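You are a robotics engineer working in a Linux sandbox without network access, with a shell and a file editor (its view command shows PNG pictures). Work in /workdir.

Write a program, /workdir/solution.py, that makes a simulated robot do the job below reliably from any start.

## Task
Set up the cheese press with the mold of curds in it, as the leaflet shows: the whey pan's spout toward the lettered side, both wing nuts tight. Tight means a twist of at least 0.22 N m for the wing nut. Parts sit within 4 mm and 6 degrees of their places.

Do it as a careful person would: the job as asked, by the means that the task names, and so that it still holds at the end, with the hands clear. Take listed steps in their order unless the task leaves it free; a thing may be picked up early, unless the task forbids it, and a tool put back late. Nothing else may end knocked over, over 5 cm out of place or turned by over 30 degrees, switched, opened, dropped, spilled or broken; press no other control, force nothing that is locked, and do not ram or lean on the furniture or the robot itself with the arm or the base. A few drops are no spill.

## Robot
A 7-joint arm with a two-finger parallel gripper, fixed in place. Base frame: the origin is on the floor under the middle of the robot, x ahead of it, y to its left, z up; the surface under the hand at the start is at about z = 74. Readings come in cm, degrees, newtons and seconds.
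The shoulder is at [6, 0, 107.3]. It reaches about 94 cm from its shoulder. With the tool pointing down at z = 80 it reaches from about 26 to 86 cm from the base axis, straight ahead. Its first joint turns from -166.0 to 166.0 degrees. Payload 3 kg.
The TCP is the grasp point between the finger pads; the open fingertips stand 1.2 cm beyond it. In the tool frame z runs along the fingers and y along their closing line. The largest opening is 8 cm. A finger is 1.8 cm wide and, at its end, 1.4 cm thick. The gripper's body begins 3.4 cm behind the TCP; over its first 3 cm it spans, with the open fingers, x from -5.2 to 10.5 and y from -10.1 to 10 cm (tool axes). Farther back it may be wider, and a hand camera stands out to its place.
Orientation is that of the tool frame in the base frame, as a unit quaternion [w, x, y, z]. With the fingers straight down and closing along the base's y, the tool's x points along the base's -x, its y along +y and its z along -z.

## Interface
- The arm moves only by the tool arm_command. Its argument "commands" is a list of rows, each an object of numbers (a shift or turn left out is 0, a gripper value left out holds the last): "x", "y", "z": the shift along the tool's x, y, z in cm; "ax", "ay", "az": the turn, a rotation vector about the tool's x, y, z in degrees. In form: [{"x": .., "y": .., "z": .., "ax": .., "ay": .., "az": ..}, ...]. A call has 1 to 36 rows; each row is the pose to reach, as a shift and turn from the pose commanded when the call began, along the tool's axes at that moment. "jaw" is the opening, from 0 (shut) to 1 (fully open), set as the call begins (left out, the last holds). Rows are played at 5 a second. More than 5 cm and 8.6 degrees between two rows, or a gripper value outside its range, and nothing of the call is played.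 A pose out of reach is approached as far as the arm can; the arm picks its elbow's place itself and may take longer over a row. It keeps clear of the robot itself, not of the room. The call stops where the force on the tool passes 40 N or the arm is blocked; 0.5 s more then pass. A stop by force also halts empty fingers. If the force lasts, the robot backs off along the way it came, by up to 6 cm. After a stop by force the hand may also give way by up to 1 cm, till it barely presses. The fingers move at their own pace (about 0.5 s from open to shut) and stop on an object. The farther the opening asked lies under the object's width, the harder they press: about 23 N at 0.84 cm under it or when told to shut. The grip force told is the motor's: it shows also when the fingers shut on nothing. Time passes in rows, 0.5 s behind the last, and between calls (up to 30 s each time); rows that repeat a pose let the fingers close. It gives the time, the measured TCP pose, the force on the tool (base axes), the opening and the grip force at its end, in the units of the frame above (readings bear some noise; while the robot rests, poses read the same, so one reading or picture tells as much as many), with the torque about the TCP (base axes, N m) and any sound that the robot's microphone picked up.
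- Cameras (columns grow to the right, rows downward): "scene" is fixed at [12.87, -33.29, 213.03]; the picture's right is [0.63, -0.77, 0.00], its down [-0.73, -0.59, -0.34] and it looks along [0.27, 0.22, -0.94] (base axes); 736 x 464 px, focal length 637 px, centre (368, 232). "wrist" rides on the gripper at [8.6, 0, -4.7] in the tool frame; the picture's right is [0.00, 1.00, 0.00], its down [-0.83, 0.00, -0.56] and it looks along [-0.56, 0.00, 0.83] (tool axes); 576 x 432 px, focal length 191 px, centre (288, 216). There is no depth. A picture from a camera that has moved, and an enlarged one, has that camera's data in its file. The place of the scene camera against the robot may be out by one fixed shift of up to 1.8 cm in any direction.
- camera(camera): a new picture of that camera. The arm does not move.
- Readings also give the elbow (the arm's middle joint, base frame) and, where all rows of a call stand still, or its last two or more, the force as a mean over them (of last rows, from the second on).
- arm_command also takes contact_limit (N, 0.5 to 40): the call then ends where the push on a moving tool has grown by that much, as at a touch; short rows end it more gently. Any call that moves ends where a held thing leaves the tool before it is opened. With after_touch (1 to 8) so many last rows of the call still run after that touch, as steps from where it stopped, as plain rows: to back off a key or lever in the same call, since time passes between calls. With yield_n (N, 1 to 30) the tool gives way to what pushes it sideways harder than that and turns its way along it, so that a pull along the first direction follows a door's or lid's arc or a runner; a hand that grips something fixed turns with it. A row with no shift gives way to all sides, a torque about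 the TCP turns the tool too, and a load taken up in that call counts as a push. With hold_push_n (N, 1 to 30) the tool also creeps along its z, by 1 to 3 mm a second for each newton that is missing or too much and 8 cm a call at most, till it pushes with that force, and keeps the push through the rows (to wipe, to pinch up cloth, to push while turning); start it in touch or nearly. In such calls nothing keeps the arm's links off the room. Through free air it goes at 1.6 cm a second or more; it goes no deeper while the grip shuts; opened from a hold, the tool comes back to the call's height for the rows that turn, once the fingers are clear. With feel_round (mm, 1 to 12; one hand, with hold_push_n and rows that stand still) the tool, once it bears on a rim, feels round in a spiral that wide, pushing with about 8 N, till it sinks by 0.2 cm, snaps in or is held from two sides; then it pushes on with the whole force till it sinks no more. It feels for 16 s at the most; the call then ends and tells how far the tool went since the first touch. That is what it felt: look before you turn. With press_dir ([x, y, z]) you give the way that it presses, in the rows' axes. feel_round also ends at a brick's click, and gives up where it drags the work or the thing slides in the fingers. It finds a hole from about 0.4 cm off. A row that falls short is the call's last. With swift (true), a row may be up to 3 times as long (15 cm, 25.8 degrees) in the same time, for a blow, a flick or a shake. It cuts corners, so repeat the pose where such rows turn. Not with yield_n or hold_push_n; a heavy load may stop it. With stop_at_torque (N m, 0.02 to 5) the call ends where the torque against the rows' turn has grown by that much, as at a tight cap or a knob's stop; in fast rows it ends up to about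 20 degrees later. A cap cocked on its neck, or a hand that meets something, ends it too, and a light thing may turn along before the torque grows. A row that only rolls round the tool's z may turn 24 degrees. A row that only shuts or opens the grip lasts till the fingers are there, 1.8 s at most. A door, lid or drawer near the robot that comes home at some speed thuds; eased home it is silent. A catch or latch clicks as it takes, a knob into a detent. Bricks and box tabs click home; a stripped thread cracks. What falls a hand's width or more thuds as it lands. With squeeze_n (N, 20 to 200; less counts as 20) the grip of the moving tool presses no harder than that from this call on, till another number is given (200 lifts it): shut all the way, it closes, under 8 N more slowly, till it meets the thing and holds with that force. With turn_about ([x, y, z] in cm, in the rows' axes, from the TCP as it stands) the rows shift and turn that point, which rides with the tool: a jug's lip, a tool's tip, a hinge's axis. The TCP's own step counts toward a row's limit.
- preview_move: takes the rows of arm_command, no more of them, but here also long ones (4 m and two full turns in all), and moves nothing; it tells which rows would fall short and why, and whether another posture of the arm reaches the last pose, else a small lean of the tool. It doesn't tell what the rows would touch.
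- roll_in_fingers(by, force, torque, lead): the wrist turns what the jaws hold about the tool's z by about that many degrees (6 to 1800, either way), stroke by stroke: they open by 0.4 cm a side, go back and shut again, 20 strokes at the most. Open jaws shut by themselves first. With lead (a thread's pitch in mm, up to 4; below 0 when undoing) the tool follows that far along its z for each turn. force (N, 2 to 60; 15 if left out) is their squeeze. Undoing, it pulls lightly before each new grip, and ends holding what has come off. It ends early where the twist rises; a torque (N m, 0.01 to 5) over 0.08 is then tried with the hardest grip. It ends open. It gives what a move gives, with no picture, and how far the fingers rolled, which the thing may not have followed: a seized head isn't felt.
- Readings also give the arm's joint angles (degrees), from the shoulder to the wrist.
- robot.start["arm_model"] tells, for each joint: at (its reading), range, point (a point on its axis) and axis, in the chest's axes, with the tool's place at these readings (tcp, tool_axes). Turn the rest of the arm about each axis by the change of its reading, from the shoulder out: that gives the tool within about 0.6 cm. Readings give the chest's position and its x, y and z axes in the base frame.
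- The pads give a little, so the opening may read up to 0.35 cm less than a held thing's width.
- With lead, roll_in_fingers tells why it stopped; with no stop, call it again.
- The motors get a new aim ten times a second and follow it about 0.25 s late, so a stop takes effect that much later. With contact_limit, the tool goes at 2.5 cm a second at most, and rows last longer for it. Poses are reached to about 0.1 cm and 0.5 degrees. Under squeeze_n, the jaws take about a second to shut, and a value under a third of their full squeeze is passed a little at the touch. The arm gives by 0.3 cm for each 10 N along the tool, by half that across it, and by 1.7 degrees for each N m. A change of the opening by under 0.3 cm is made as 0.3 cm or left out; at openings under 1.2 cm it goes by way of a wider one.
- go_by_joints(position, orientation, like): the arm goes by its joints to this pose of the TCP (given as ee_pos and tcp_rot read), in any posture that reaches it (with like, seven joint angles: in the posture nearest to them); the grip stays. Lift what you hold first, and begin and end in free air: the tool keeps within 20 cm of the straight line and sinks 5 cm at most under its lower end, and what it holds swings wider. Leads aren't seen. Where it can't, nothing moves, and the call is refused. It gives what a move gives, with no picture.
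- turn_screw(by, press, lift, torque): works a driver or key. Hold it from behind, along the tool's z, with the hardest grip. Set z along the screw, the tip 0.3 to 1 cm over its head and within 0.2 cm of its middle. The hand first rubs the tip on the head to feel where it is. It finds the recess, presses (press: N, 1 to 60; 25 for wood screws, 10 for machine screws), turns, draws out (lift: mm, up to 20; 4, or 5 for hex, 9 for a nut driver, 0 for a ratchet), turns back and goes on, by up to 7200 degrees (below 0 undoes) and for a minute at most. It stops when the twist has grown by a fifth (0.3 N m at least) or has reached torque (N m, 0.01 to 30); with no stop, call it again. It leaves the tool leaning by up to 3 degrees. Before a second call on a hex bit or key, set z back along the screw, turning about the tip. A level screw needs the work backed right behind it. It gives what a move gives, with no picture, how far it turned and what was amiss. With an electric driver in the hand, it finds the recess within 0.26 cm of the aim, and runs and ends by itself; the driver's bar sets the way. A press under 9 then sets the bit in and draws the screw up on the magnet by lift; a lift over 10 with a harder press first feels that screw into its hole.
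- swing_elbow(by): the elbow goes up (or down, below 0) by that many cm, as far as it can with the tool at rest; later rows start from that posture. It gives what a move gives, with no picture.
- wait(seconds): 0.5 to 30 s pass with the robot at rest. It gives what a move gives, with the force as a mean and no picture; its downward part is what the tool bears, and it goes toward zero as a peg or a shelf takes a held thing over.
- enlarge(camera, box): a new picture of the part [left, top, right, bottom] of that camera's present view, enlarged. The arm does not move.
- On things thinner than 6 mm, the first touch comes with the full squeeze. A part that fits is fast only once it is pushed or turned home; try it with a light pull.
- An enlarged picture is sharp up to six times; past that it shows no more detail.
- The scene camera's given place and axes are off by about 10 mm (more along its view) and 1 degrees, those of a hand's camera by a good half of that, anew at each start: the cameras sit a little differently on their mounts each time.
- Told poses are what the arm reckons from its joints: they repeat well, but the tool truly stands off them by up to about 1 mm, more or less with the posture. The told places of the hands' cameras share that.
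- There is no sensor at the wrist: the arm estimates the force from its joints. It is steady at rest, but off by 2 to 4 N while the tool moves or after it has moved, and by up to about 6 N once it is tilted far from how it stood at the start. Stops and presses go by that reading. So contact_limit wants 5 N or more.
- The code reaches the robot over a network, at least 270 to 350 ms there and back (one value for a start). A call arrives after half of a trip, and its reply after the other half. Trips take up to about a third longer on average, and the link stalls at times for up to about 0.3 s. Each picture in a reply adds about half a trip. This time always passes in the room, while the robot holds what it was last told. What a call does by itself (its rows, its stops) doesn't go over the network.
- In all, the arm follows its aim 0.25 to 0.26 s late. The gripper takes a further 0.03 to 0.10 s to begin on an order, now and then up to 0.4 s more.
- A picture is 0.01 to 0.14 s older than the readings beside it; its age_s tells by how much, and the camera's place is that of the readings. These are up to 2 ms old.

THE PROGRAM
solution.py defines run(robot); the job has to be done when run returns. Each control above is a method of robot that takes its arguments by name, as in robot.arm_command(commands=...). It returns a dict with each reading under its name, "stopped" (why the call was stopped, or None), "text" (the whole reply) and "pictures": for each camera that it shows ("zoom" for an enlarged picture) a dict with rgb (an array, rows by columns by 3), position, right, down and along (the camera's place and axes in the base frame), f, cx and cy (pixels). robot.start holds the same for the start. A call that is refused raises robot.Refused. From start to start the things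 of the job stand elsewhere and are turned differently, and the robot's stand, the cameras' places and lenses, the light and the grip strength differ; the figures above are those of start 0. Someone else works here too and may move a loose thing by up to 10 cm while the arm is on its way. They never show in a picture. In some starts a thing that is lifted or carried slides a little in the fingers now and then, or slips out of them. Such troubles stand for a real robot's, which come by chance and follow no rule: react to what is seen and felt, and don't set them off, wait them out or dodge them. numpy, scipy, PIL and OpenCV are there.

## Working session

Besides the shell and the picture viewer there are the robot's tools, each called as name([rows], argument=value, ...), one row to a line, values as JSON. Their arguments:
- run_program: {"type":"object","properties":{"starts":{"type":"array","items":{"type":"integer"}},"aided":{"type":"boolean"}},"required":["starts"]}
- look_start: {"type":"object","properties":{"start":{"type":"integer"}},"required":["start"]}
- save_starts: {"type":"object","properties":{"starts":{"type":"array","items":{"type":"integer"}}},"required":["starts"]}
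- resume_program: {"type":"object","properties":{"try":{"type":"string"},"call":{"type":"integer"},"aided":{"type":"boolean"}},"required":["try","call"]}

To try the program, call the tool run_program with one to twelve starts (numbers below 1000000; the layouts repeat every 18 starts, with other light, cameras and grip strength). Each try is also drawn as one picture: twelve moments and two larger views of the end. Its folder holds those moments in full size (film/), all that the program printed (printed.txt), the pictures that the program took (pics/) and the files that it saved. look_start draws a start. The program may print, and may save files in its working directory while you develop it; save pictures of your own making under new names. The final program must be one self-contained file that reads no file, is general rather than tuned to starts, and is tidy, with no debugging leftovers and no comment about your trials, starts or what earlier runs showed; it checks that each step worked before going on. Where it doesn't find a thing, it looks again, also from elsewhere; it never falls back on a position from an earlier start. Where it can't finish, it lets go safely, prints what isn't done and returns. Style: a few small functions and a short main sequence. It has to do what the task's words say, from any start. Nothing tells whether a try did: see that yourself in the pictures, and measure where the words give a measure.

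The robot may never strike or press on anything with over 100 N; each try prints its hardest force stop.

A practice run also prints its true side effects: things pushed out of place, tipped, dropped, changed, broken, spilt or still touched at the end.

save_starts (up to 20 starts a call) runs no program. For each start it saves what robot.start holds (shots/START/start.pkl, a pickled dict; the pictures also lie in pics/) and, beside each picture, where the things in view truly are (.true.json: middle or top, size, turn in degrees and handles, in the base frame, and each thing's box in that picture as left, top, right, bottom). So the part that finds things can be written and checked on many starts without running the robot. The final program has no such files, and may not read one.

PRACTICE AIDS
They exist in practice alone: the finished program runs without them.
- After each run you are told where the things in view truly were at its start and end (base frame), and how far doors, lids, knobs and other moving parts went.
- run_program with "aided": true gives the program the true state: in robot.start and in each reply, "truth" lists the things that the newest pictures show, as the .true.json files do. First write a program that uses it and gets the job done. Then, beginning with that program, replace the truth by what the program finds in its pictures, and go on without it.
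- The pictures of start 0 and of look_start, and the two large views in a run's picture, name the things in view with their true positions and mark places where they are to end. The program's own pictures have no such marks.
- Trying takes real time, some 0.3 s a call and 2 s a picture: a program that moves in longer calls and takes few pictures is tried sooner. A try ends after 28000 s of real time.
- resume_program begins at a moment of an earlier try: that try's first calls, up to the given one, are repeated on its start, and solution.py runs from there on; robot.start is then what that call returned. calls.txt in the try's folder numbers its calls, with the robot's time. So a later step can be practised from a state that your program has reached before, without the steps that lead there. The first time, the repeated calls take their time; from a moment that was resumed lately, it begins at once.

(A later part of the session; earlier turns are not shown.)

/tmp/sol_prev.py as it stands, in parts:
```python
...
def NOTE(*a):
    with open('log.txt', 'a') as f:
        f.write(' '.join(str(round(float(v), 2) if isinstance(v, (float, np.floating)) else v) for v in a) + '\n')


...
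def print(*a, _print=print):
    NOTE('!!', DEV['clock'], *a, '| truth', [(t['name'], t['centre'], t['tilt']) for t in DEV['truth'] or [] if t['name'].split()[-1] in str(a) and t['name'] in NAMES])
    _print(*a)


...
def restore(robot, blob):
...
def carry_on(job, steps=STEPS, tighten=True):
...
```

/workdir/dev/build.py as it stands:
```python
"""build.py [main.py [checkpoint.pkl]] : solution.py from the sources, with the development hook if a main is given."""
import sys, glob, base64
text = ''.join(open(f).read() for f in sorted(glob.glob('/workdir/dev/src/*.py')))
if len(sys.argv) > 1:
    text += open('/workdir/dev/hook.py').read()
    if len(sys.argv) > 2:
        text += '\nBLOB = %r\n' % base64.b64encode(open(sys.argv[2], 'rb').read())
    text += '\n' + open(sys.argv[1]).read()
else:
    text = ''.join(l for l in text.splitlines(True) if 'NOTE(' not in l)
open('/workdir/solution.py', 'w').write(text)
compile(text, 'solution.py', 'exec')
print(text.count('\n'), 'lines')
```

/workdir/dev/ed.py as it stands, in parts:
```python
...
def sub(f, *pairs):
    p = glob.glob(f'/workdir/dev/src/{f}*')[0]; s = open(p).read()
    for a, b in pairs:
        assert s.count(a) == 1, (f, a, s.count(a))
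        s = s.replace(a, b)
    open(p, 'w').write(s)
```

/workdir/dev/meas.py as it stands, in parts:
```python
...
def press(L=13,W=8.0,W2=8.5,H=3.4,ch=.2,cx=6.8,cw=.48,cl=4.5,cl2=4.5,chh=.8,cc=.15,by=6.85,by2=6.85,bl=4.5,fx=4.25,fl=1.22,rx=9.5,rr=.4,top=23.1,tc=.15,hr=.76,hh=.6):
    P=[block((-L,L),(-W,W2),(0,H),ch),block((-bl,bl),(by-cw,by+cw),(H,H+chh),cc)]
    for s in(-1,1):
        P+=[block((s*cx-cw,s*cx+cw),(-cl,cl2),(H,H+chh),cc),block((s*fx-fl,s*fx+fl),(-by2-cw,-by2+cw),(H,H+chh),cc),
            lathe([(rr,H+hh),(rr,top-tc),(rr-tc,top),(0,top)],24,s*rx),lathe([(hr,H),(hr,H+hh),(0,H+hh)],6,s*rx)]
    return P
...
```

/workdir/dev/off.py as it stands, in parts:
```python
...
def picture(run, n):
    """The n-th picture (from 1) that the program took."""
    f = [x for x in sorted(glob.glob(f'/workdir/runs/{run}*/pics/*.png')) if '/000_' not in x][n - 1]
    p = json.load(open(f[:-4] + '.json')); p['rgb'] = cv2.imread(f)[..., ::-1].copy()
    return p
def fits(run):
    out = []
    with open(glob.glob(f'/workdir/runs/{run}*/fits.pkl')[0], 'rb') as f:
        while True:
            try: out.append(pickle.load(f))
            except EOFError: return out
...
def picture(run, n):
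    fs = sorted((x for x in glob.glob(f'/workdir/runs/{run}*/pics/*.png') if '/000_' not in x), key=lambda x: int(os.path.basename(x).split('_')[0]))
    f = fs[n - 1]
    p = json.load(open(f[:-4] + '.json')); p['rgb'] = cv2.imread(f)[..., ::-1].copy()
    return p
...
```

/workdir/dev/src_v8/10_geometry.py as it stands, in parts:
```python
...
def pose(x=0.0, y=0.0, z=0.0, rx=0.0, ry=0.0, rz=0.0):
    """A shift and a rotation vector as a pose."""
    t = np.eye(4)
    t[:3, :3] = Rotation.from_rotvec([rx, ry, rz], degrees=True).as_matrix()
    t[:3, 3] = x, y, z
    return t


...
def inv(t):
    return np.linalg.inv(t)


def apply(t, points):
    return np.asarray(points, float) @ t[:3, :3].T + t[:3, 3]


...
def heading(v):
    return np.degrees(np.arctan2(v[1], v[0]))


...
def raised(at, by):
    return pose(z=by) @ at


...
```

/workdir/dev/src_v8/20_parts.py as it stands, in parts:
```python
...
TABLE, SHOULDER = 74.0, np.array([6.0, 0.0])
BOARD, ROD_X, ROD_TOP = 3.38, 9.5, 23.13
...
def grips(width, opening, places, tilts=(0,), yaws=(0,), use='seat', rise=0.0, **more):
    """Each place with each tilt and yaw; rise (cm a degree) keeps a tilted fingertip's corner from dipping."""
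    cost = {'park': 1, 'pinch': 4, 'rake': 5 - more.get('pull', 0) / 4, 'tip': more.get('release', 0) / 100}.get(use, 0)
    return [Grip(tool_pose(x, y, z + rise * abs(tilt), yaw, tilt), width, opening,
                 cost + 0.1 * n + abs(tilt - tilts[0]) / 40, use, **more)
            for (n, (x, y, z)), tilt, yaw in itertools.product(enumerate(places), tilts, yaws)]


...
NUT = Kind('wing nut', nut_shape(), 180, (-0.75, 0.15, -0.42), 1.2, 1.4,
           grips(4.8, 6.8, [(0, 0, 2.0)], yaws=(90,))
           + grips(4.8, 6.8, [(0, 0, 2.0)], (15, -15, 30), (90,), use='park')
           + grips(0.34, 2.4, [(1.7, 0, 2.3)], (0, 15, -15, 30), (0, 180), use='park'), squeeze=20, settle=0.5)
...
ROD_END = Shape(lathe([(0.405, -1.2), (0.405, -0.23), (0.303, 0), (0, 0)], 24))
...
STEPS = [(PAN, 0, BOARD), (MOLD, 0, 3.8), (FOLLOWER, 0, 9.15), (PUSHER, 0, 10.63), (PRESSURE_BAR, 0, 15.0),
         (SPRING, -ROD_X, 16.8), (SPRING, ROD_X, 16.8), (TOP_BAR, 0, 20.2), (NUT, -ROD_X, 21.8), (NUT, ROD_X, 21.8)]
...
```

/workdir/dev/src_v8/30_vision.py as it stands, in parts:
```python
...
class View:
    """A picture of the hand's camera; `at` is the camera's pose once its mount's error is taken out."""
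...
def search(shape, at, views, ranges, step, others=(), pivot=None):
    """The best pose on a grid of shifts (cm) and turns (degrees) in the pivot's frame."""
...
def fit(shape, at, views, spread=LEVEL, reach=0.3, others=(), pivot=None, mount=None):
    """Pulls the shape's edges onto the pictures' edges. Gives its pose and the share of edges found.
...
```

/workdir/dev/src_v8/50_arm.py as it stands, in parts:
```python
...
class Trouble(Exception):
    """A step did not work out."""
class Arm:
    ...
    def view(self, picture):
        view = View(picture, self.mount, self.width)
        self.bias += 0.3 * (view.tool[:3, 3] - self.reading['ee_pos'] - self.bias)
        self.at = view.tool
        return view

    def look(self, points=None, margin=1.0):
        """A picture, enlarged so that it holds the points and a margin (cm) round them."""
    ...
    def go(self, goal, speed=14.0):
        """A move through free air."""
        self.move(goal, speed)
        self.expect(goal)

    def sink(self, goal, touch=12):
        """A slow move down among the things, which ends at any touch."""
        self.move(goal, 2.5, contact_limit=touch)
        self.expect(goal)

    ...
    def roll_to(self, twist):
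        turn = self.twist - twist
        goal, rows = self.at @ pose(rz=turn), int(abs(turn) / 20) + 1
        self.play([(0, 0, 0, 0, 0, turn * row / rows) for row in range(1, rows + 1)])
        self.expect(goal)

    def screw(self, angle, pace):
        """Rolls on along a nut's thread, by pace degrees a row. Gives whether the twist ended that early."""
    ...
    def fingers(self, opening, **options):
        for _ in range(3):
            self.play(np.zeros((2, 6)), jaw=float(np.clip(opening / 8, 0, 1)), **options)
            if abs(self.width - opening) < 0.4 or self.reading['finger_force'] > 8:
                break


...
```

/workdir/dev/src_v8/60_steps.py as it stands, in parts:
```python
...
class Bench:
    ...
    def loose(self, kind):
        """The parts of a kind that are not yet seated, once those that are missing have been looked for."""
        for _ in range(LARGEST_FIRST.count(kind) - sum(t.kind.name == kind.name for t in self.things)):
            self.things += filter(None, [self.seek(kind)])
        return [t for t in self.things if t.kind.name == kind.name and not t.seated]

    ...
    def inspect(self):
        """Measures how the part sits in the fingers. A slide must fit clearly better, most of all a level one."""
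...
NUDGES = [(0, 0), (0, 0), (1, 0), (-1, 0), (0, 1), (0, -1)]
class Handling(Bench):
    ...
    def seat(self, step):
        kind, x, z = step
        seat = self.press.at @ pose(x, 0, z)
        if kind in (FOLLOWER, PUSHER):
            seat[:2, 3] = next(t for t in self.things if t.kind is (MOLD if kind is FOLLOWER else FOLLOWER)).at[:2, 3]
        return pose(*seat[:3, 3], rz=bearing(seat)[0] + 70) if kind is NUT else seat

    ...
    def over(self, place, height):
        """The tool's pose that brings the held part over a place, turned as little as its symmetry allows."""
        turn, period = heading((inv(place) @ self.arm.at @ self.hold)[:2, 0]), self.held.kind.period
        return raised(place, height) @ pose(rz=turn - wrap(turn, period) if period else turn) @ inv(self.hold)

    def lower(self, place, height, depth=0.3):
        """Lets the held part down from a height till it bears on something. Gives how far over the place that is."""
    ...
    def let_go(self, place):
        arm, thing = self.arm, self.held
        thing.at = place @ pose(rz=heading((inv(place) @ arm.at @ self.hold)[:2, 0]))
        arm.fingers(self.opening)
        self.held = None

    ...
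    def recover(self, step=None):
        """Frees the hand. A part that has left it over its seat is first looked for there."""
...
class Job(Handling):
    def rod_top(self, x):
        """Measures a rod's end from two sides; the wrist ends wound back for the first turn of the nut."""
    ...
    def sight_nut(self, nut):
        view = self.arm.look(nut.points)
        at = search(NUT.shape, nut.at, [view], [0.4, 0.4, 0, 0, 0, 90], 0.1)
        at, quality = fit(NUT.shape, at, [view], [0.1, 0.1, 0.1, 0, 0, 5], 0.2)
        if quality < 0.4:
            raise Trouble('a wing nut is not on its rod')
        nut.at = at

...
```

```bash
cd /workdir && sed -n 1,110p runs/056_start111/log.txt | cut -c1-250 | grep -v "^   #"; echo; for r in runs/056_start*; do grep mount $r/log.txt | tail -1 | cut -c1-250; done
```

```text
 SURVEY 1
 FIND press  [21.97 40.96] -37 err 0.3
 fit p15 cheese press q 0.87 at [21.88 41.37 74.  ] tilt 0.0 moved [-0.32 -0.14  0.    0.    0.    0.61] err [-0.27  0.17  0.  ] -0.6 true tilt 0 mount [0.24 0.04 0.93 0.42 0.43 0.68]
 fit p15 cheese press q 0.87 at [21.88 41.37 74.  ] tilt 0.0 moved [ 0.   -0.    0.    0.    0.   -0.01] err [-0.27  0.17  0.  ] -0.6 true tilt 0 mount [0.27 0.11 0.94 0.53 0.38 0.66]
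 fit p15 cheese press q 0.87 at [21.88 41.37 74.  ] tilt 0.0 moved [-0. -0.  0.  0.  0. -0.] err [-0.27  0.17  0.  ] -0.6 true tilt 0 mount [0.28 0.1  0.94 0.52 0.37 0.66]
 fit p15 cheese press q 0.54 at [21.88 41.36 74.  ] tilt 0.0 moved [-0.    0.01  0.    0.    0.   -0.1 ] err [-0.27  0.16  0.  ] 179.3 true tilt 0 mount [0.25 0.14 0.96 0.61 0.39 0.74]
 fit p30 cheese press q 0.82 at [21.87 41.37 74.  ] tilt 0.0 moved [-0.01 -0.    0.    0.    0.    0.43] err [-0.28  0.17  0.  ] -0.2 true tilt 0 mount [0.38 0.11 0.92 0.52 0.29 0.21]
 fit p30 cheese press q 0.83 at [21.87 41.37 74.  ] tilt 0.0 moved [ 0.    0.    0.    0.    0.   -0.01] err [-0.28  0.17  0.  ] -0.2 true tilt 0 mount [0.38 0.1  0.92 0.51 0.29 0.21]
> find_parts 
 SURVEY 2
 FIND leaflet  [66.07 53.68] -28 err 99.0
 FIND whey pan  [ 8.87 60.61] -48 err 0.28
 FIND mold  [40.07 25.05] 0 err 0.27
 FIND pressure bar  [11.86 73.25] 138 err 0.24
 FIND top bar  [27.55 77.94] 132 err 0.26
 FIND follower disc  [55.78 16.61] 0 err 0.25
 FIND pusher block  [ 0.69 73.52] 0 err 0.24
 FIND wing nut  [53.1  36.68] 126 err 0.22
 FIND wing nut  [66.61 21.55] 25 err 0.24
 FIND spring  [24.25 60.5 ] 0 err 0.27
 FIND spring  [37.83 64.36] 0 err 0.23
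 SURVEY 3
== checkpoint find_parts0 call 53 clock 68.5 real 159
> reach whey pan g24 seat cost 0.6 sw 0
 fit p37 whey pan q 0.74 at [ 8.95 60.7  74.  ] tilt 0.0 moved [-0.02  0.03  0.   -0.    0.   -0.09] err [-0.18  0.2   0.  ] -0.3 true tilt 0
 fit p38 other q 0.99 at [ 8.95 60.69 74.  ] tilt 0.0 moved [ 0.01 -0.01  0.    0.   -0.    0.02]
 fit p38 other q 0.03 at [ 8.97 60.71 74.  ] tilt 0.0 moved [ 0.02 -0.01  0.    0.    0.    0.  ]
 fit p38 other q 0.11 at [ 8.93 60.59 74.  ] tilt 0.0 moved [-0.07  0.09  0.    0.    0.   -0.01]
 fit p38 other q 0.0 at [ 8.95 60.7  74.  ] tilt 0.0 moved [ 0.  0.  0. -0. -0.  0.]
spout [0.99 0.03 0.11 0.  ]
 fit p39 whey pan q 0.65 at [ 8.88 60.73 74.  ] tilt 0.0 moved [ 0.03 -0.04  0.    0.   -0.   -0.01] err [-0.25  0.23  0.  ] -0.3 true tilt 0
 fit p40 whey pan q 0.61 at [ 8.9  60.73 76.99] tilt 0.32 moved [ 0.06 -0.01 -0.02 -0.21 -0.24 -0.28] err [-0.12  0.32  0.09] -0.0 true tilt 0
 fit p40 whey pan q 0.45 at [ 8.76 60.82 77.39] tilt 4.7 moved [-0.01  0.01 -0.06 -0.76 -0.4  -0.1 ] err [-0.27  0.42  0.49] -0.2 true tilt 0
 fit p41 whey pan q 0.61 at [ 21.84  41.29 103.13] tilt 0.9 moved [ 0.08  0.09 -0.1  -0.34 -0.17  0.01] err [-0.15  0.17  0.13] 0.0 true tilt 1
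 fit p41 whey pan q 0.52 at [ 21.65  41.5  102.99] tilt 0.42 moved [-0.08  0.06 -0.01  0.54  2.31  0.1 ] err [-0.35  0.39 -0.01] -0.0 true tilt 1
 fit p42 cheese press q 0.92 at [21.87 41.37 74.  ] tilt 0.0 moved [ 0.   -0.01  0.    0.    0.   -0.19] err [-0.28  0.17  0.  ] -0.4 true tilt 0
> put 
 fit p43 cheese press q 0.95 at [21.91 41.22 74.  ] tilt 0.0 moved [ 0.13 -0.09  0.    0.    0.    0.02] err [-0.24  0.02  0.  ] -0.4 true tilt 0
 fit p44 whey pan q 0.6 at [21.86 41.29 79.78] tilt 0.21 moved [ 0.01  0.02 -0.03 -0.21 -0.05 -0.22] err [-0.06  0.09  0.08] 0.6 true tilt 0
 fit p44 whey pan q 0.6 at [21.85 41.29 79.79] tilt 0.19 moved [ 0.01  0.03 -0.03 -0.2  -0.02 -0.24] err [-0.06  0.09  0.09] 0.7 true tilt 0
seat whey pan 0.15
 fit p45 cheese press q 0.62 at [21.93 41.23 74.  ] tilt 0.0 moved [ 0.01  0.02  0.    0.    0.   -0.13] err [-0.22  0.03  0.  ] -0.5 true tilt 0
 fit p46 cheese press q 0.45 at [21.92 41.23 74.  ] tilt 0.0 moved [-0.    0.02  0.    0.    0.   -0.21] err [-0.23  0.03  0.  ] -0.6 true tilt 0
 fit p47 cheese press q 0.63 at [21.92 41.23 74.  ] tilt 0.0 moved [ 0.01 -0.    0.    0.    0.    0.07] err [-0.23  0.03  0.  ] -0.5 true tilt 0
 fit p48 whey pan q 0.63 at [21.7  41.24 77.38] tilt 0.0 moved [ 0.01 -0.01  0.    0.    0.    0.3 ] err [-0.3   0.13 -0.02] -0.6 true tilt 0
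== checkpoint put1 call 80 clock 144.9 real 216
> reach mold g1 seat cost 0.1 sw 0
 fit p49 cheese mold q 0.87 at [40.13 25.11 74.  ] tilt 0.0 moved [-0.   -0.04  0.    0.    0.   -0.  ] err [-0.17  0.21  0.  ] 0.0 true tilt 0
 fit p50 cheese mold q 0.45 at [40.1  25.13 74.  ] tilt 0.0 moved [ 0.01  0.03  0.    0.    0.   -0.  ] err [-0.2   0.23  0.  ] 0.0 true tilt 0
 fit p51 cheese mold q 0.88 at [39.94 25.16 77.09] tilt 0.28 moved [-0.01  0.15 -0.09 -0.07  0.27 -0.15] err [-0.16  0.06  0.19] 0.0 true tilt 1
 fit p51 cheese mold q 0.86 at [39.93 25.15 77.09] tilt 0.31 moved [-0.03  0.16 -0.1  -0.1   1.11  0.11] err [-0.17  0.05  0.19] -0.0 true tilt 1
 fit p52 cheese mold q 0.83 at [ 21.7   41.26 103.01] tilt 0.25 moved [-0.02 -0.01 -0.03 -0.33  0.01 -0.13] err [-0.3   0.06  0.21] 0.0 true tilt 0
 fit p52 cheese mold q 0.84 at [ 21.7   41.26 103.01] tilt 0.25 moved [-0.04 -0.01 -0.03 -0.33  0.02  0.14] err [-0.3   0.06  0.21] 0.0 true tilt 0
 fit p53 cheese press q 0.83 at [21.92 41.36 74.  ] tilt 0.0 moved [-0.08  0.11  0.    0.    0.    0.18] err [-0.23  0.16  0.  ] -0.3 true tilt 0
> put 
 fit p54 cheese press q 0.79 at [21.95 41.32 74.  ] tilt 0.0 moved [ 0.05 -0.02  0.    0.    0.   -0.16] err [-0.2   0.12  0.  ] -0.5 true tilt 0
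 fit p55 cheese mold q 0.91 at [21.96 41.34 81.15] tilt 0.16 moved [ 0.   -0.   -0.    0.02 -0.02 -0.  ] err [-0.24  0.04  0.25] 0.0 true tilt 0
 fit p55 cheese mold q 0.91 at [21.96 41.34 81.15] tilt 0.17 moved [-0.   -0.   -0.    0.01 -0.02  0.04] err [-0.24  0.04  0.25] 0.0 true tilt 0
seat mold 0.19
 fit p56 cheese press q 0.75 at [21.93 41.32 74.  ] tilt 0.0 moved [-0.02 -0.01  0.    0.    0.    0.15] err [-0.22  0.12  0.  ] -0.3 true tilt 0
 fit p57 cheese mold q 0.41 at [22.11 41.5  77.8 ] tilt 0.0 moved [ 0.   -0.02  0.    0.    0.    0.  ] err [-0.09  0.2   0.  ] -0.0 true tilt 0

 fit p30 cheese press q 0.83 at [21.87 41.37 74.  ] tilt 0.0 moved [ 0.    0.    0.    0.    0.   -0.01] err [-0.28  0.17  0.  ] -0.2 true tilt 0 mount [0.38 0.1  0.92 0.51 0.29 0.21]
   #516 1118s arm 25 [ 0.    0.    0.02  0.    0.   71.14] {'stop_at_torque': 0.5} -> [56.63 -7.39 97.71] F [-0.4 -1.5  2.3] M [ 0.23 -0.07  0.69] w 2.91 17.6 [  -3    1   -5  132    0   46 -126] stopped in row 11: the torque grew by the amount asked
   #576 1242s arm 25 [ 0.    0.    0.02  0.    0.   71.09] {'stop_at_torque': 0.5} -> [36.44  7.28 97.66] F [ 1.5 -1.3 -0.5] M [0.22 0.24 0.37] w 2.99 16.3 [  25  -36  -13  167  -11   49 -114] stopped in row 12: the torque grew by the amount asked; t
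   #544 1137s arm 21 [ 0.    0.    0.02  0.    0.   59.27] {'stop_at_torque': 0.5} -> [44.8  13.31 97.66] F [-3.6 -2.6 -2.1] M [ 0.17 -0.43  0.23] w 3.21 4.4 [  3 -16  17 151   6  45 -32] stopped in row 12: the torque grew by the amount asked; the  
   #538 1158s arm 25 [ 0.    0.    0.02  0.    0.   71.71] {'stop_at_torque': 0.5} -> [46.97 -5.45 97.69] F [ 1.6 -2.  -0.8] M [0.38 0.05 0.43] w 3.0 11.7 [   7  -16  -15  151   -6   45 -116] stopped in row 12: the torque grew by the amount asked; th
   #654 1327s arm 25 [ 0.    0.    0.02  0.    0.   71.99] {'stop_at_torque': 0.5} -> [40.81 31.61 97.73] F [0.4 0.8 0.7] M [-0.13 -0.04  0.79] w 3.01 16.8 [  51   -6   -9  140   -1   45 -124] stopped in row 12: the torque grew by the amount asked; t
   #712 1531s arm 25 [ 0.    0.    0.02  0.    0.   71.89] {'stop_at_torque': 0.5} -> [44.62 50.36 97.8 ] F [1.7 0.9 1.4] M [-0.18  0.2   0.27] w 3.17 3.7 [  49   20    4  106   -2   54 -122] stopped in row 12: the torque grew by the amount asked; th
   #518 1090s arm 25 [ 0.    0.    0.02  0.    0.   71.79] {'stop_at_torque': 0.5} -> [14.58 47.01 97.73] F [-0.6  0.1  0.6] M [ 0.   -0.08  0.23] w 3.04 2.4 [  74   -4    6  139    1   46 -124] stopped in row 12: the torque grew by the amount asked;
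   #625 1333s arm 25 [ 0.    0.    0.02  0.    0.   71.08] {'stop_at_torque': 0.5} -> [43.47 26.17 97.7 ] F [ 1.1 -1.9 -0.7] M [0.32 0.14 0.63] w 3.02 16.9 [  38   -8   -3  142    0   46 -121] stopped in row 12: the torque grew by the amount asked; t
   #558 1196s arm 25 [ 0.    0.    0.02  0.    0.   71.18] {'stop_at_torque': 0.5} -> [31.61 55.29 97.67] F [ 2.1  0.7 -0.1] M [0.03 0.18 0.94] w 2.84 26.3 [  59   16    7  112   -2   52 -122] stopped in row 11: the torque grew by the amount asked; t
   #634 1343s arm 25 [ 0.    0.    0.02  0.    0.   71.24] {'stop_at_torque': 0.5} -> [59.27 -9.37 97.66] F [ 2.5 -0.2  0.3] M [-0.14  0.23  0.59] w 2.98 13.9 [ -14    6    5  126    0   48 -125] stopped in row 12: the torque grew by the amount asked
   #540 1158s arm 25 [ 0.    0.    0.02  0.    0.   71.63] {'stop_at_torque': 0.5} -> [33.66 48.84 97.67] F [-1.  -0.2 -1.8] M [ 0.14 -0.17  0.6 ] w 3.02 16.3 [  44    9   16  122   -3   49 -118] stopped in row 12: the torque grew by the amount asked
```

```bash
cd /workdir/dev && cat > t41.py <<'EOF'
from off import *
rng = np.random.default_rng(0)
def tri(tip, views):
    ends = [fit(ROD_END, search(ROD_END, tip, [view], [0.6, 0.6, 0, 0, 0, 0], 0.1), [view], 0.3 * np.array([1, 1, 0, 0, 0, 0]), 0.15) for view in views]
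    eyes = np.array([view.at[:3, 3] for view in views])
    rays = np.array([at[:3, 3] for at, _ in ends]) - eyes
    along = np.linalg.lstsq(rays.T, eyes[0] - eyes[1], rcond=None)[0]
    return eyes[1] + along[1] * rays[1], min(q for _, q in ends)
for run in sorted(glob.glob('/workdir/runs/05[146]_start*')):
    run = os.path.basename(run)
    if not os.path.exists(f'/workdir/runs/{run}/fits.pkl'): continue
    fs = fits(run)
    for i, f in enumerate(fs):
        if f['name'] == 'other' and len(f['spread']) == 6 and f['spread'][2] == 0.2:
            try: vs = [View(picture(run, n), f['mount'], f['width']) for n in (f['n'] - 1, f['n'])]
            except Exception as e: print(run, e); continue
            res = []
            for k in range(3):
                tip = f['at'].copy(); tip[2, 3] = TABLE + ROD_TOP; tip[:2, 3] += rng.uniform(-0.25, 0.25, 2) * (k > 0)
                p, q = tri(tip, vs)
                d = p - f['at'][:3, 3]
                res.append((np.r_[d @ vs[1].tool[:3, 0], d @ vs[1].tool[:3, 1], d[2]], round(q, 2)))
            print(run, f['n'], round(f['q'], 2), *[x for r in res for x in r])
EOF
python3 t41.py
```

```text
051_start102 117 0.99 [-0. -0.  0.] 0.99 [-0. -0.  0.] 0.99 [-0. -0.  0.] 0.98
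051_start102 136 0.99 [-0.   -0.02  0.  ] 1.0 [-0.   -0.02  0.  ] 1.0 [-0.   -0.02  0.  ] 1.0
051_start103 251 1.0 [ 0. -0.  0.] 1.0 [ 0. -0.  0.] 1.0 [ 0. -0.  0.] 1.0
051_start103 298 0.98 [ 0.   -0.01 -0.  ] 0.96 [ 0.   -0.01 -0.  ] 0.96 [ 0.   -0.01 -0.  ] 0.96
051_start104 147 0.97 [-0.   -0.01 -0.  ] 0.97 [-0.   -0.01 -0.  ] 0.97 [ 0.   -0.01 -0.  ] 0.97
051_start104 168 0.98 [-0. -0.  0.] 0.97 [-0. -0.  0.] 0.97 [-0. -0.  0.] 0.97
051_start105 137 0.68 [0.   0.01 0.  ] 0.99 [0.   0.01 0.  ] 0.99 [0.   0.01 0.  ] 0.99
051_start105 155 0.61 [ 0.    0.07 -0.  ] 0.86 [-0.    0.07 -0.  ] 0.86 [ 0.    0.07 -0.  ] 0.86
051_start106 122 1.0 [ 0.   -0.02  0.  ] 1.0 [ 0.   -0.02  0.  ] 1.0 [ 0.   -0.02  0.  ] 1.0
051_start106 141 0.9 [ 0.   -0.01  0.  ] 0.83 [ 0.   -0.01  0.  ] 0.83 [ 0.   -0.01  0.  ] 0.83
051_start107 117 1.0 [ 0.   -0.01  0.  ] 0.99 [-0.   -0.01  0.  ] 0.99 [-0.   -0.01  0.  ] 0.99
051_start107 135 0.99 [-0.   -0.01  0.  ] 0.98 [-0.   -0.01  0.  ] 0.98 [-0.   -0.01  0.  ] 0.98
051_start108 119 0.99 [0. 0. 0.] 0.98 [0. 0. 0.] 0.98 [0. 0. 0.] 0.98
051_start108 147 0.97 [0. 0. 0.] 0.96 [0. 0. 0.] 0.96 [0. 0. 0.] 0.96
051_start109 117 1.0 [-0. -0.  0.] 0.99 [-0. -0.  0.] 0.99 [-0. -0.  0.] 0.99
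051_start109 135 0.99 [-0. -0.  0.] 0.99 [-0. -0.  0.] 0.99 [-0. -0.  0.] 0.99
051_start110 120 0.99 [-0. -0.  0.] 0.98 [-0. -0.  0.] 0.98 [-0.  0.  0.] 0.98
051_start110 161 0.99 [-0. -0.  0.] 0.98 [-0. -0.  0.] 0.98 [-0. -0.  0.] 0.98
051_start112 116 0.98 [0.   0.02 0.  ] 0.98 [0.   0.02 0.  ] 0.98 [0.   0.02 0.  ] 0.98
051_start112 137 0.98 [0. 0. 0.] 0.95 [0. 0. 0.] 0.95 [0. 0. 0.] 0.95
051_start113 196 0.99 [-0.   -0.01  0.  ] 0.98 [-0.   -0.01  0.  ] 0.98 [-0.   -0.01  0.  ] 0.98
051_start113 215 1.0 [0. 0. 0.] 0.99 [0. 0. 0.] 0.98 [0. 0. 0.] 0.98
054_start114 124 0.87 [0.   0.02 0.  ] 0.86 [0.   0.02 0.  ] 0.86 [0.   0.02 0.  ] 0.86
054_start114 142 0.98 [0.   0.02 0.  ] 0.97 [0.   0.02 0.  ] 0.97 [0.   0.02 0.  ] 0.97
054_start115 126 0.99 [0.   0.01 0.  ] 0.99 [0.   0.01 0.  ] 0.98 [0.   0.01 0.  ] 0.99
054_start115 144 0.95 [0.   0.02 0.  ] 0.94 [0.   0.02 0.  ] 0.94 [0.   0.02 0.  ] 0.93
054_start116 141 0.98 [0.   0.01 0.  ] 0.98 [0.   0.01 0.  ] 0.97 [0.   0.01 0.  ] 0.98
054_start116 162 1.0 [-0.   -0.01  0.  ] 1.0 [-0.   -0.01  0.  ] 1.0 [-0.   -0.01  0.  ] 1.0
054_start117 126 0.94 [ 0.    0.02 -0.  ] 0.89 [ 0.    0.02 -0.  ] 0.89 [ 0.    0.02 -0.  ] 0.89
054_start117 144 0.97 [-0.  0.  0.] 0.96 [-0.  0.  0.] 0.96 [-0.  0.  0.] 0.96
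054_start119 127 0.92 [-0.    0.01  0.  ] 0.86 [-0.    0.01  0.  ] 0.87 [-0.    0.01 -0.  ] 0.86
054_start119 145 0.98 [0. 0. 0.] 0.98 [0. 0. 0.] 0.98 [0. 0. 0.] 0.98
054_start120 117 0.99 [-0.   -0.02  0.  ] 0.99 [-0.   -0.02  0.  ] 0.99 [-0.   -0.02  0.  ] 0.99
054_start120 135 0.99 [-0.   -0.01 -0.  ] 0.99 [-0.   -0.01 -0.  ] 0.99 [-0.   -0.01 -0.  ] 0.99
054_start121 147 0.99 [0.   0.02 0.  ] 0.99 [0.   0.02 0.  ] 0.99 [0.   0.02 0.  ] 0.99
054_start121 166 0.96 [-0.  0.  0.] 0.92 [-0.  0.  0.] 0.92 [-0.  0.  0.] 0.92
054_start122 214 0.97 [-0.  0.  0.] 0.95 [-0.  0.  0.] 0.95 [-0.  0.  0.] 0.95
054_start122 235 0.99 [-0.   -0.01 -0.  ] 0.99 [-0.   -0.01 -0.  ] 0.98 [-0.   -0.01 -0.  ] 0.99
054_start123 147 0.99 [0.   0.01 0.  ] 0.98 [0.   0.01 0.  ] 0.98 [0.   0.01 0.  ] 0.98
054_start123 166 0.93 [ 0.    0.03 -0.  ] 0.86 [ 0.    0.03 -0.  ] 0.86 [ 0.    0.03 -0.  ] 0.87
054_start124 134 0.99 [0.   0.01 0.  ] 0.98 [0.   0.01 0.  ] 0.98 [0.   0.01 0.  ] 0.98
056_start111 176 0.72 [-0.25  0.27  0.24] 0.99 [-0.25  0.27  0.24] 0.99 [-0.25  0.27  0.24] 0.99
056_start111 179 0.74 [-0.26  0.25  0.25] 0.99 [-0.26  0.25  0.25] 0.99 [-0.26  0.25  0.25] 0.99
056_start111 182 0.71 [-0.26  0.28  0.25] 1.0 [-0.26  0.28  0.25] 1.0 [-0.26  0.28  0.25] 1.0
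056_start111 185 0.73 [-0.26  0.24  0.25] 0.99 [-0.26  0.24  0.25] 0.99 [-0.26  0.24  0.25] 0.99
056_start111 188 0.73 [-0.26  0.26  0.25] 0.99 [-0.26  0.26  0.25] 0.99 [-0.26  0.26  0.25] 0.99
056_start111 210 0.62 [-0.15  0.26  0.15] 0.99 [-0.15  0.26  0.15] 0.99 [-0.15  0.26  0.15] 0.99
056_start111 213 0.61 [-0.14  0.25  0.14] 1.0 [-0.14  0.25  0.14] 0.99 [-0.14  0.25  0.14] 1.0
056_start111 216 0.63 [-0.15  0.26  0.15] 1.0 [-0.15  0.26  0.15] 1.0 [-0.15  0.26  0.15] 1.0
056_start111 219 0.63 [-0.05  0.3   0.05] 0.99 [-0.05  0.3   0.05] 0.99 [-0.05  0.3   0.05] 0.99
056_start111 222 0.64 [-0.16  0.23  0.13] 1.0 [-0.16  0.23  0.13] 1.0 [-0.16  0.23  0.13] 1.0
056_start118 117 1.0 [ 0. -0.  0.] 1.0 [ 0. -0.  0.] 1.0 [ 0. -0.  0.] 1.0
056_start118 136 0.89 [-0.  0. -0.] 0.79 [-0.  0. -0.] 0.79 [-0.  0. -0.] 0.79
056_start122 117 0.97 [-0.   -0.02 -0.  ] 0.96 [-0.   -0.02 -0.  ] 0.96 [-0.   -0.02 -0.  ] 0.96
056_start122 144 0.99 [-0.   -0.04  0.  ] 0.99 [-0.   -0.04  0.  ] 0.99 [-0.   -0.04  0.  ] 0.99
056_start125 117 0.75 [-0.   -0.01 -0.  ] 1.0 [-0.   -0.01 -0.  ] 1.0 [-0.   -0.01 -0.  ] 1.0
056_start125 135 0.71 [-0.   -0.01  0.  ] 0.99 [-0.   -0.01  0.  ] 0.99 [-0.   -0.01  0.  ] 0.99
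056_start126 117 0.99 [0.   0.01 0.  ] 0.99 [0.   0.01 0.  ] 0.99 [0.   0.01 0.  ] 0.99
056_start126 135 0.98 [0. 0. 0.] 0.96 [0. 0. 0.] 0.96 [0. 0. 0.] 0.96
056_start127 198 0.96 [-0.    0.02 -0.  ] 0.94 [-0.    0.02 -0.  ] 0.94 [-0.    0.02 -0.  ] 0.94
056_start127 216 0.67 [0.   0.07 0.  ] 0.98 [0.   0.07 0.  ] 0.98 [0.   0.07 0.  ] 0.98
056_start128 139 0.98 [ 0.   -0.02  0.  ] 0.97 [ 0.   -0.02  0.  ] 0.97 [ 0.   -0.02  0.  ] 0.97
056_start128 208 0.99 [-0.   -0.04  0.  ] 0.98 [-0.   -0.04  0.  ] 0.98 [-0.   -0.04  0.  ] 0.98
056_start129 118 0.99 [-0. -0.  0.] 0.99 [-0. -0.  0.] 0.99 [-0. -0.  0.] 0.99
056_start129 137 0.99 [-0.   -0.01  0.  ] 0.98 [-0.   -0.01  0.  ] 0.98 [-0.   -0.01  0.  ] 0.98
056_start130 154 0.98 [-0. -0. -0.] 0.98 [-0. -0. -0.] 0.98 [-0. -0. -0.] 0.98
056_start130 175 0.96 [ 0. -0. -0.] 0.93 [ 0. -0. -0.] 0.93 [ 0. -0. -0.] 0.93
056_start131 119 0.98 [-0.    0.01  0.  ] 0.99 [-0.    0.01  0.  ] 0.99 [0.   0.01 0.  ] 0.99
056_start131 137 0.98 [-0.    0.01  0.  ] 0.98 [-0.    0.01  0.  ] 0.98 [-0.    0.01  0.  ] 0.98
056_start132 126 0.99 [ 0. -0.  0.] 0.98 [ 0. -0.  0.] 0.98 [ 0. -0.  0.] 0.98
056_start132 144 0.95 [0. 0. 0.] 0.95 [0. 0. 0.] 0.95 [0. 0. 0.] 0.95
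056_start133 117 0.97 [0.   0.01 0.  ] 0.97 [0.   0.01 0.  ] 0.97 [0.   0.01 0.  ] 0.97
056_start133 135 0.93 [0. 0. 0.] 0.92 [0. 0. 0.] 0.92 [0. 0. 0.] 0.92
```

```bash
cd /workdir && for r in runs/05[146]_start* runs/042_start*; do awk -v r=$(basename $r) '/^> start_nut/{on=1} /^seat wing nut/{if(on) printf "%s %s | %s\n", r, $4, last} /fit .* wing nut/{if(on){n=split($0,a,"tilt "); split(a[2],b," "); last="est " b[1] " true " a[3]}} /checkpoint start_nut/{on=0}' $r/log.txt; done | awk '$7>=3'
```

```text
051_start104 -0.06 | est 3.0 true 5
051_start108 -0.1 | est 6.98 true 8
051_start112 -0.03 | est 2.98 true 5
054_start116 0.01 | est 3.71 true 4
054_start116 -0.04 | est 2.94 true 4
054_start121 -0.08 | est 6.94 true 8
056_start111 0.66 | est 2.31 true 5
056_start111 0.63 | est 4.31 true 6
056_start111 0.54 | est 4.88 true 6
056_start111 0.52 | est 9.44 true 11
056_start111 0.24 | est 13.42 true 15
056_start111 0.56 | est 2.99 true 4
056_start111 0.57 | est 2.97 true 4
056_start111 0.56 | est 2.93 true 4
056_start111 0.31 | est 8.87 true 11
056_start111 0.23 | est 5.62 true 10
056_start127 -0.02 | est 6.25 true 7
056_start130 0.04 | est 7.82 true 9
```

```bash
cd /workdir/dev && cat ed.py && python3 - <<'EOF'
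from ed import sub
sub('60',
('''        """Measures a rod's end from two sides; the wrist ends wound back for the first turn of the nut."""
        arm, tip, views = self.arm, self.press.at @ pose(x, 0, ROD_TOP), []
        for twist in -20, 160:
            arm.roll_to(twist)
            views.append(arm.look(apply(tip, [(0, 0, 0), (0, 0, -1)]), 0.8))
        tip = search(ROD_END, tip, views, [0.4, 0.4, 0, 0, 0, 0], 0.1)
        tip, quality = fit(ROD_END, tip, views, [0.3, 0.3, 0.2, 0, 0, 0], 0.15)
        if quality < 0.45:
            raise Trouble("the rod's end is not to be seen")
        return tip
''', '''        """Where the lines of sight to a rod's end from two sides meet. Leaves the wrist wound back."""
        arm, guess, eyes, rays = self.arm, self.press.at @ pose(x, 0, ROD_TOP), [], []
        for twist in -20, 160:
            arm.roll_to(twist)
            view = arm.look(apply(guess, [(0, 0, 0), (0, 0, -1)]), 0.8)
            end = search(ROD_END, guess, [view], [0.6, 0.6, 0, 0, 0, 0], 0.1)
            end, quality = fit(ROD_END, end, [view], [0.3, 0.3, 0, 0, 0, 0], 0.15)
            if quality < 0.45:
                raise Trouble("the rod's end is not to be seen")
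            eyes.append(view.at[:3, 3])
            rays.append(end[:3, 3] - eyes[-1])
        return eyes[1] + rays[1] * np.linalg.lstsq(np.transpose(rays), eyes[0] - eyes[1], rcond=None)[0][1]
'''),
('''        """Sets the held nut on its rod's end, into which it sinks a little, and gives it its first turn."""
        arm, nut = self.arm, self.held
        for nudge in NUDGES:
            arm.sink(self.over(self.seat(step), ROD_TOP - step[2] + 2.0))
            tip = self.rod_top(step[1])
            self.inspect()
            place = pose(*tip[:2, 3], tip[2, 3] - 0.6, rz=heading((arm.at @ self.hold)[:2, 0]))
            rest = self.lower(pose(*0.15 * arm.at[:2, :2] @ nudge) @ place, 1.0)
            NOTE('seat', nut.kind.name, rest)
            if rest < 0.25:
                break
            arm.go(raised(arm.at, 1.5), 4)
        else:
            raise Trouble('the wing nut does not go onto its rod')
        arm.screw(arm.twist + 60, 12)
        self.let_go(place)
        self.sight_nut(nut)
        nut.seated = True
''', '''        """Sets the held nut on its rod's end, onto which it sinks a little. Misses push it askew, so few are made."""
        arm = self.arm
        for _ in range(3):
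            arm.sink(self.over(self.seat(step), ROD_TOP - step[2] + 2.0))
            tip = self.rod_top(step[1])
            self.inspect()
            place = pose(*tip - [0, 0, 0.6], rz=heading((arm.at @ self.hold)[:2, 0]))
            nudge = NUDGES[self.tried[step] % len(NUDGES)]
            rest = self.lower(pose(*0.15 * arm.at[:2, :2] @ nudge) @ place, 1.0)
            NOTE('seat wing nut', rest)
            if rest < 0.25:
                return self.first_turn(place)
            self.tried[step] += 1
            arm.go(raised(arm.at, 1.5), 4)
        raise Trouble('the wing nut does not go onto its rod')

    def first_turn(self, place):
        """Turns the held nut into its thread. One that then does not sit straight is gripped again and undone."""
        arm, nut, begin = self.arm, self.held, self.arm.twist
        arm.screw(begin + 60, 12)
        self.let_go(place)
        try:
            self.sight_nut(nut)
        except Trouble:
            self.held = nut
            arm.fingers(0)
            arm.roll_to(begin)
            raise
        nut.seated = True
'''))
EOF
awk 'length>120' src/*.py
cat > main19.py <<'EOF'
def main(robot):
    job = restore(robot, BLOB)
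    nut = job.loose(NUT)[0]
    job.held, job.hold, job.opening = nut, inv(NUT.grips[0].at), 6.8
    place = pose(29.07, 35.36, 96.53, rz=heading((job.arm.at @ job.hold)[:2, 0]))
    try:
        job.first_turn(place)
    except Trouble as t:
        print('Again', t)
        job.recover(STEPS[9])
    carry_on(job, STEPS[9:])
EOF
python3 build.py main19.py ../runs/056_start111/cp_run_down9.pkl
```

```text
import glob
def sub(f, *pairs):
    p = glob.glob(f'/workdir/dev/src/{f}*')[0]; s = open(p).read()
    for a, b in pairs:
        assert s.count(a) == 1, (f, a, s.count(a))
        s = s.replace(a, b)
    open(p, 'w').write(s)
1783 lines
```

resume_program(try="056_start111", call=605, aided=true)

```text
start 111: the program ran to its end; ended at 1618 s after 212 calls; force stops 0; side effects: none; picture: runs/057_start111/film.png
truly, at the start (base frame, cm): cheese press middle [22.3, 41.4, 85.5], turned -37.0 degrees; whey pan middle [7.9, 59.4, 75.0], turned -48.0 degrees; cheese mold middle [40.3, 24.9, 78.1], turned 115.0 degrees; follower disc middle [56.0, 16.5, 75.6], turned -11.0 degrees; pusher block middle [0.9, 73.4, 76.2], turned -33.0 degrees; pressure bar middle [12.1, 73.2, 74.9], turned -42.0 degrees; press spring middle [24.5, 60.4, 75.7], turned 139.0 degrees; press spring middle [38.0, 64.2, 75.7], turned 95.0 degrees; top bar middle [27.8, 77.9, 74.8], turned -48.0 degrees; wing nut middle [66.8, 21.4, 75.2], turned 25.0 degrees; wing nut middle [53.3, 36.6, 75.2], turned 126.0 degrees
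truly, at the end (base frame, cm): cheese press middle [21.7, 41.6, 85.5], turned -38.0 degrees; whey pan middle [20.4, 40.1, 78.4], turned -39.0 degrees; cheese mold middle [21.7, 41.6, 81.8], turned 153.0 degrees; follower disc middle [21.8, 41.6, 84.8], turned 33.0 degrees; pusher block middle [21.8, 41.6, 86.7], turned -33.0 degrees; pressure bar middle [21.6, 41.4, 89.8], turned -38.0 degrees; press spring middle [28.9, 35.5, 92.4], turned 117.0 degrees; press spring middle [14.2, 47.0, 92.4], turned 165.0 degrees; top bar middle [21.6, 41.2, 94.9], turned 142.0 degrees; wing nut middle [29.0, 35.5, 96.9], turned 44.0 degrees; wing nut middle [14.1, 47.3, 96.9], turned -58.0 degrees
Again a wing nut is not on its rod
DONE
```

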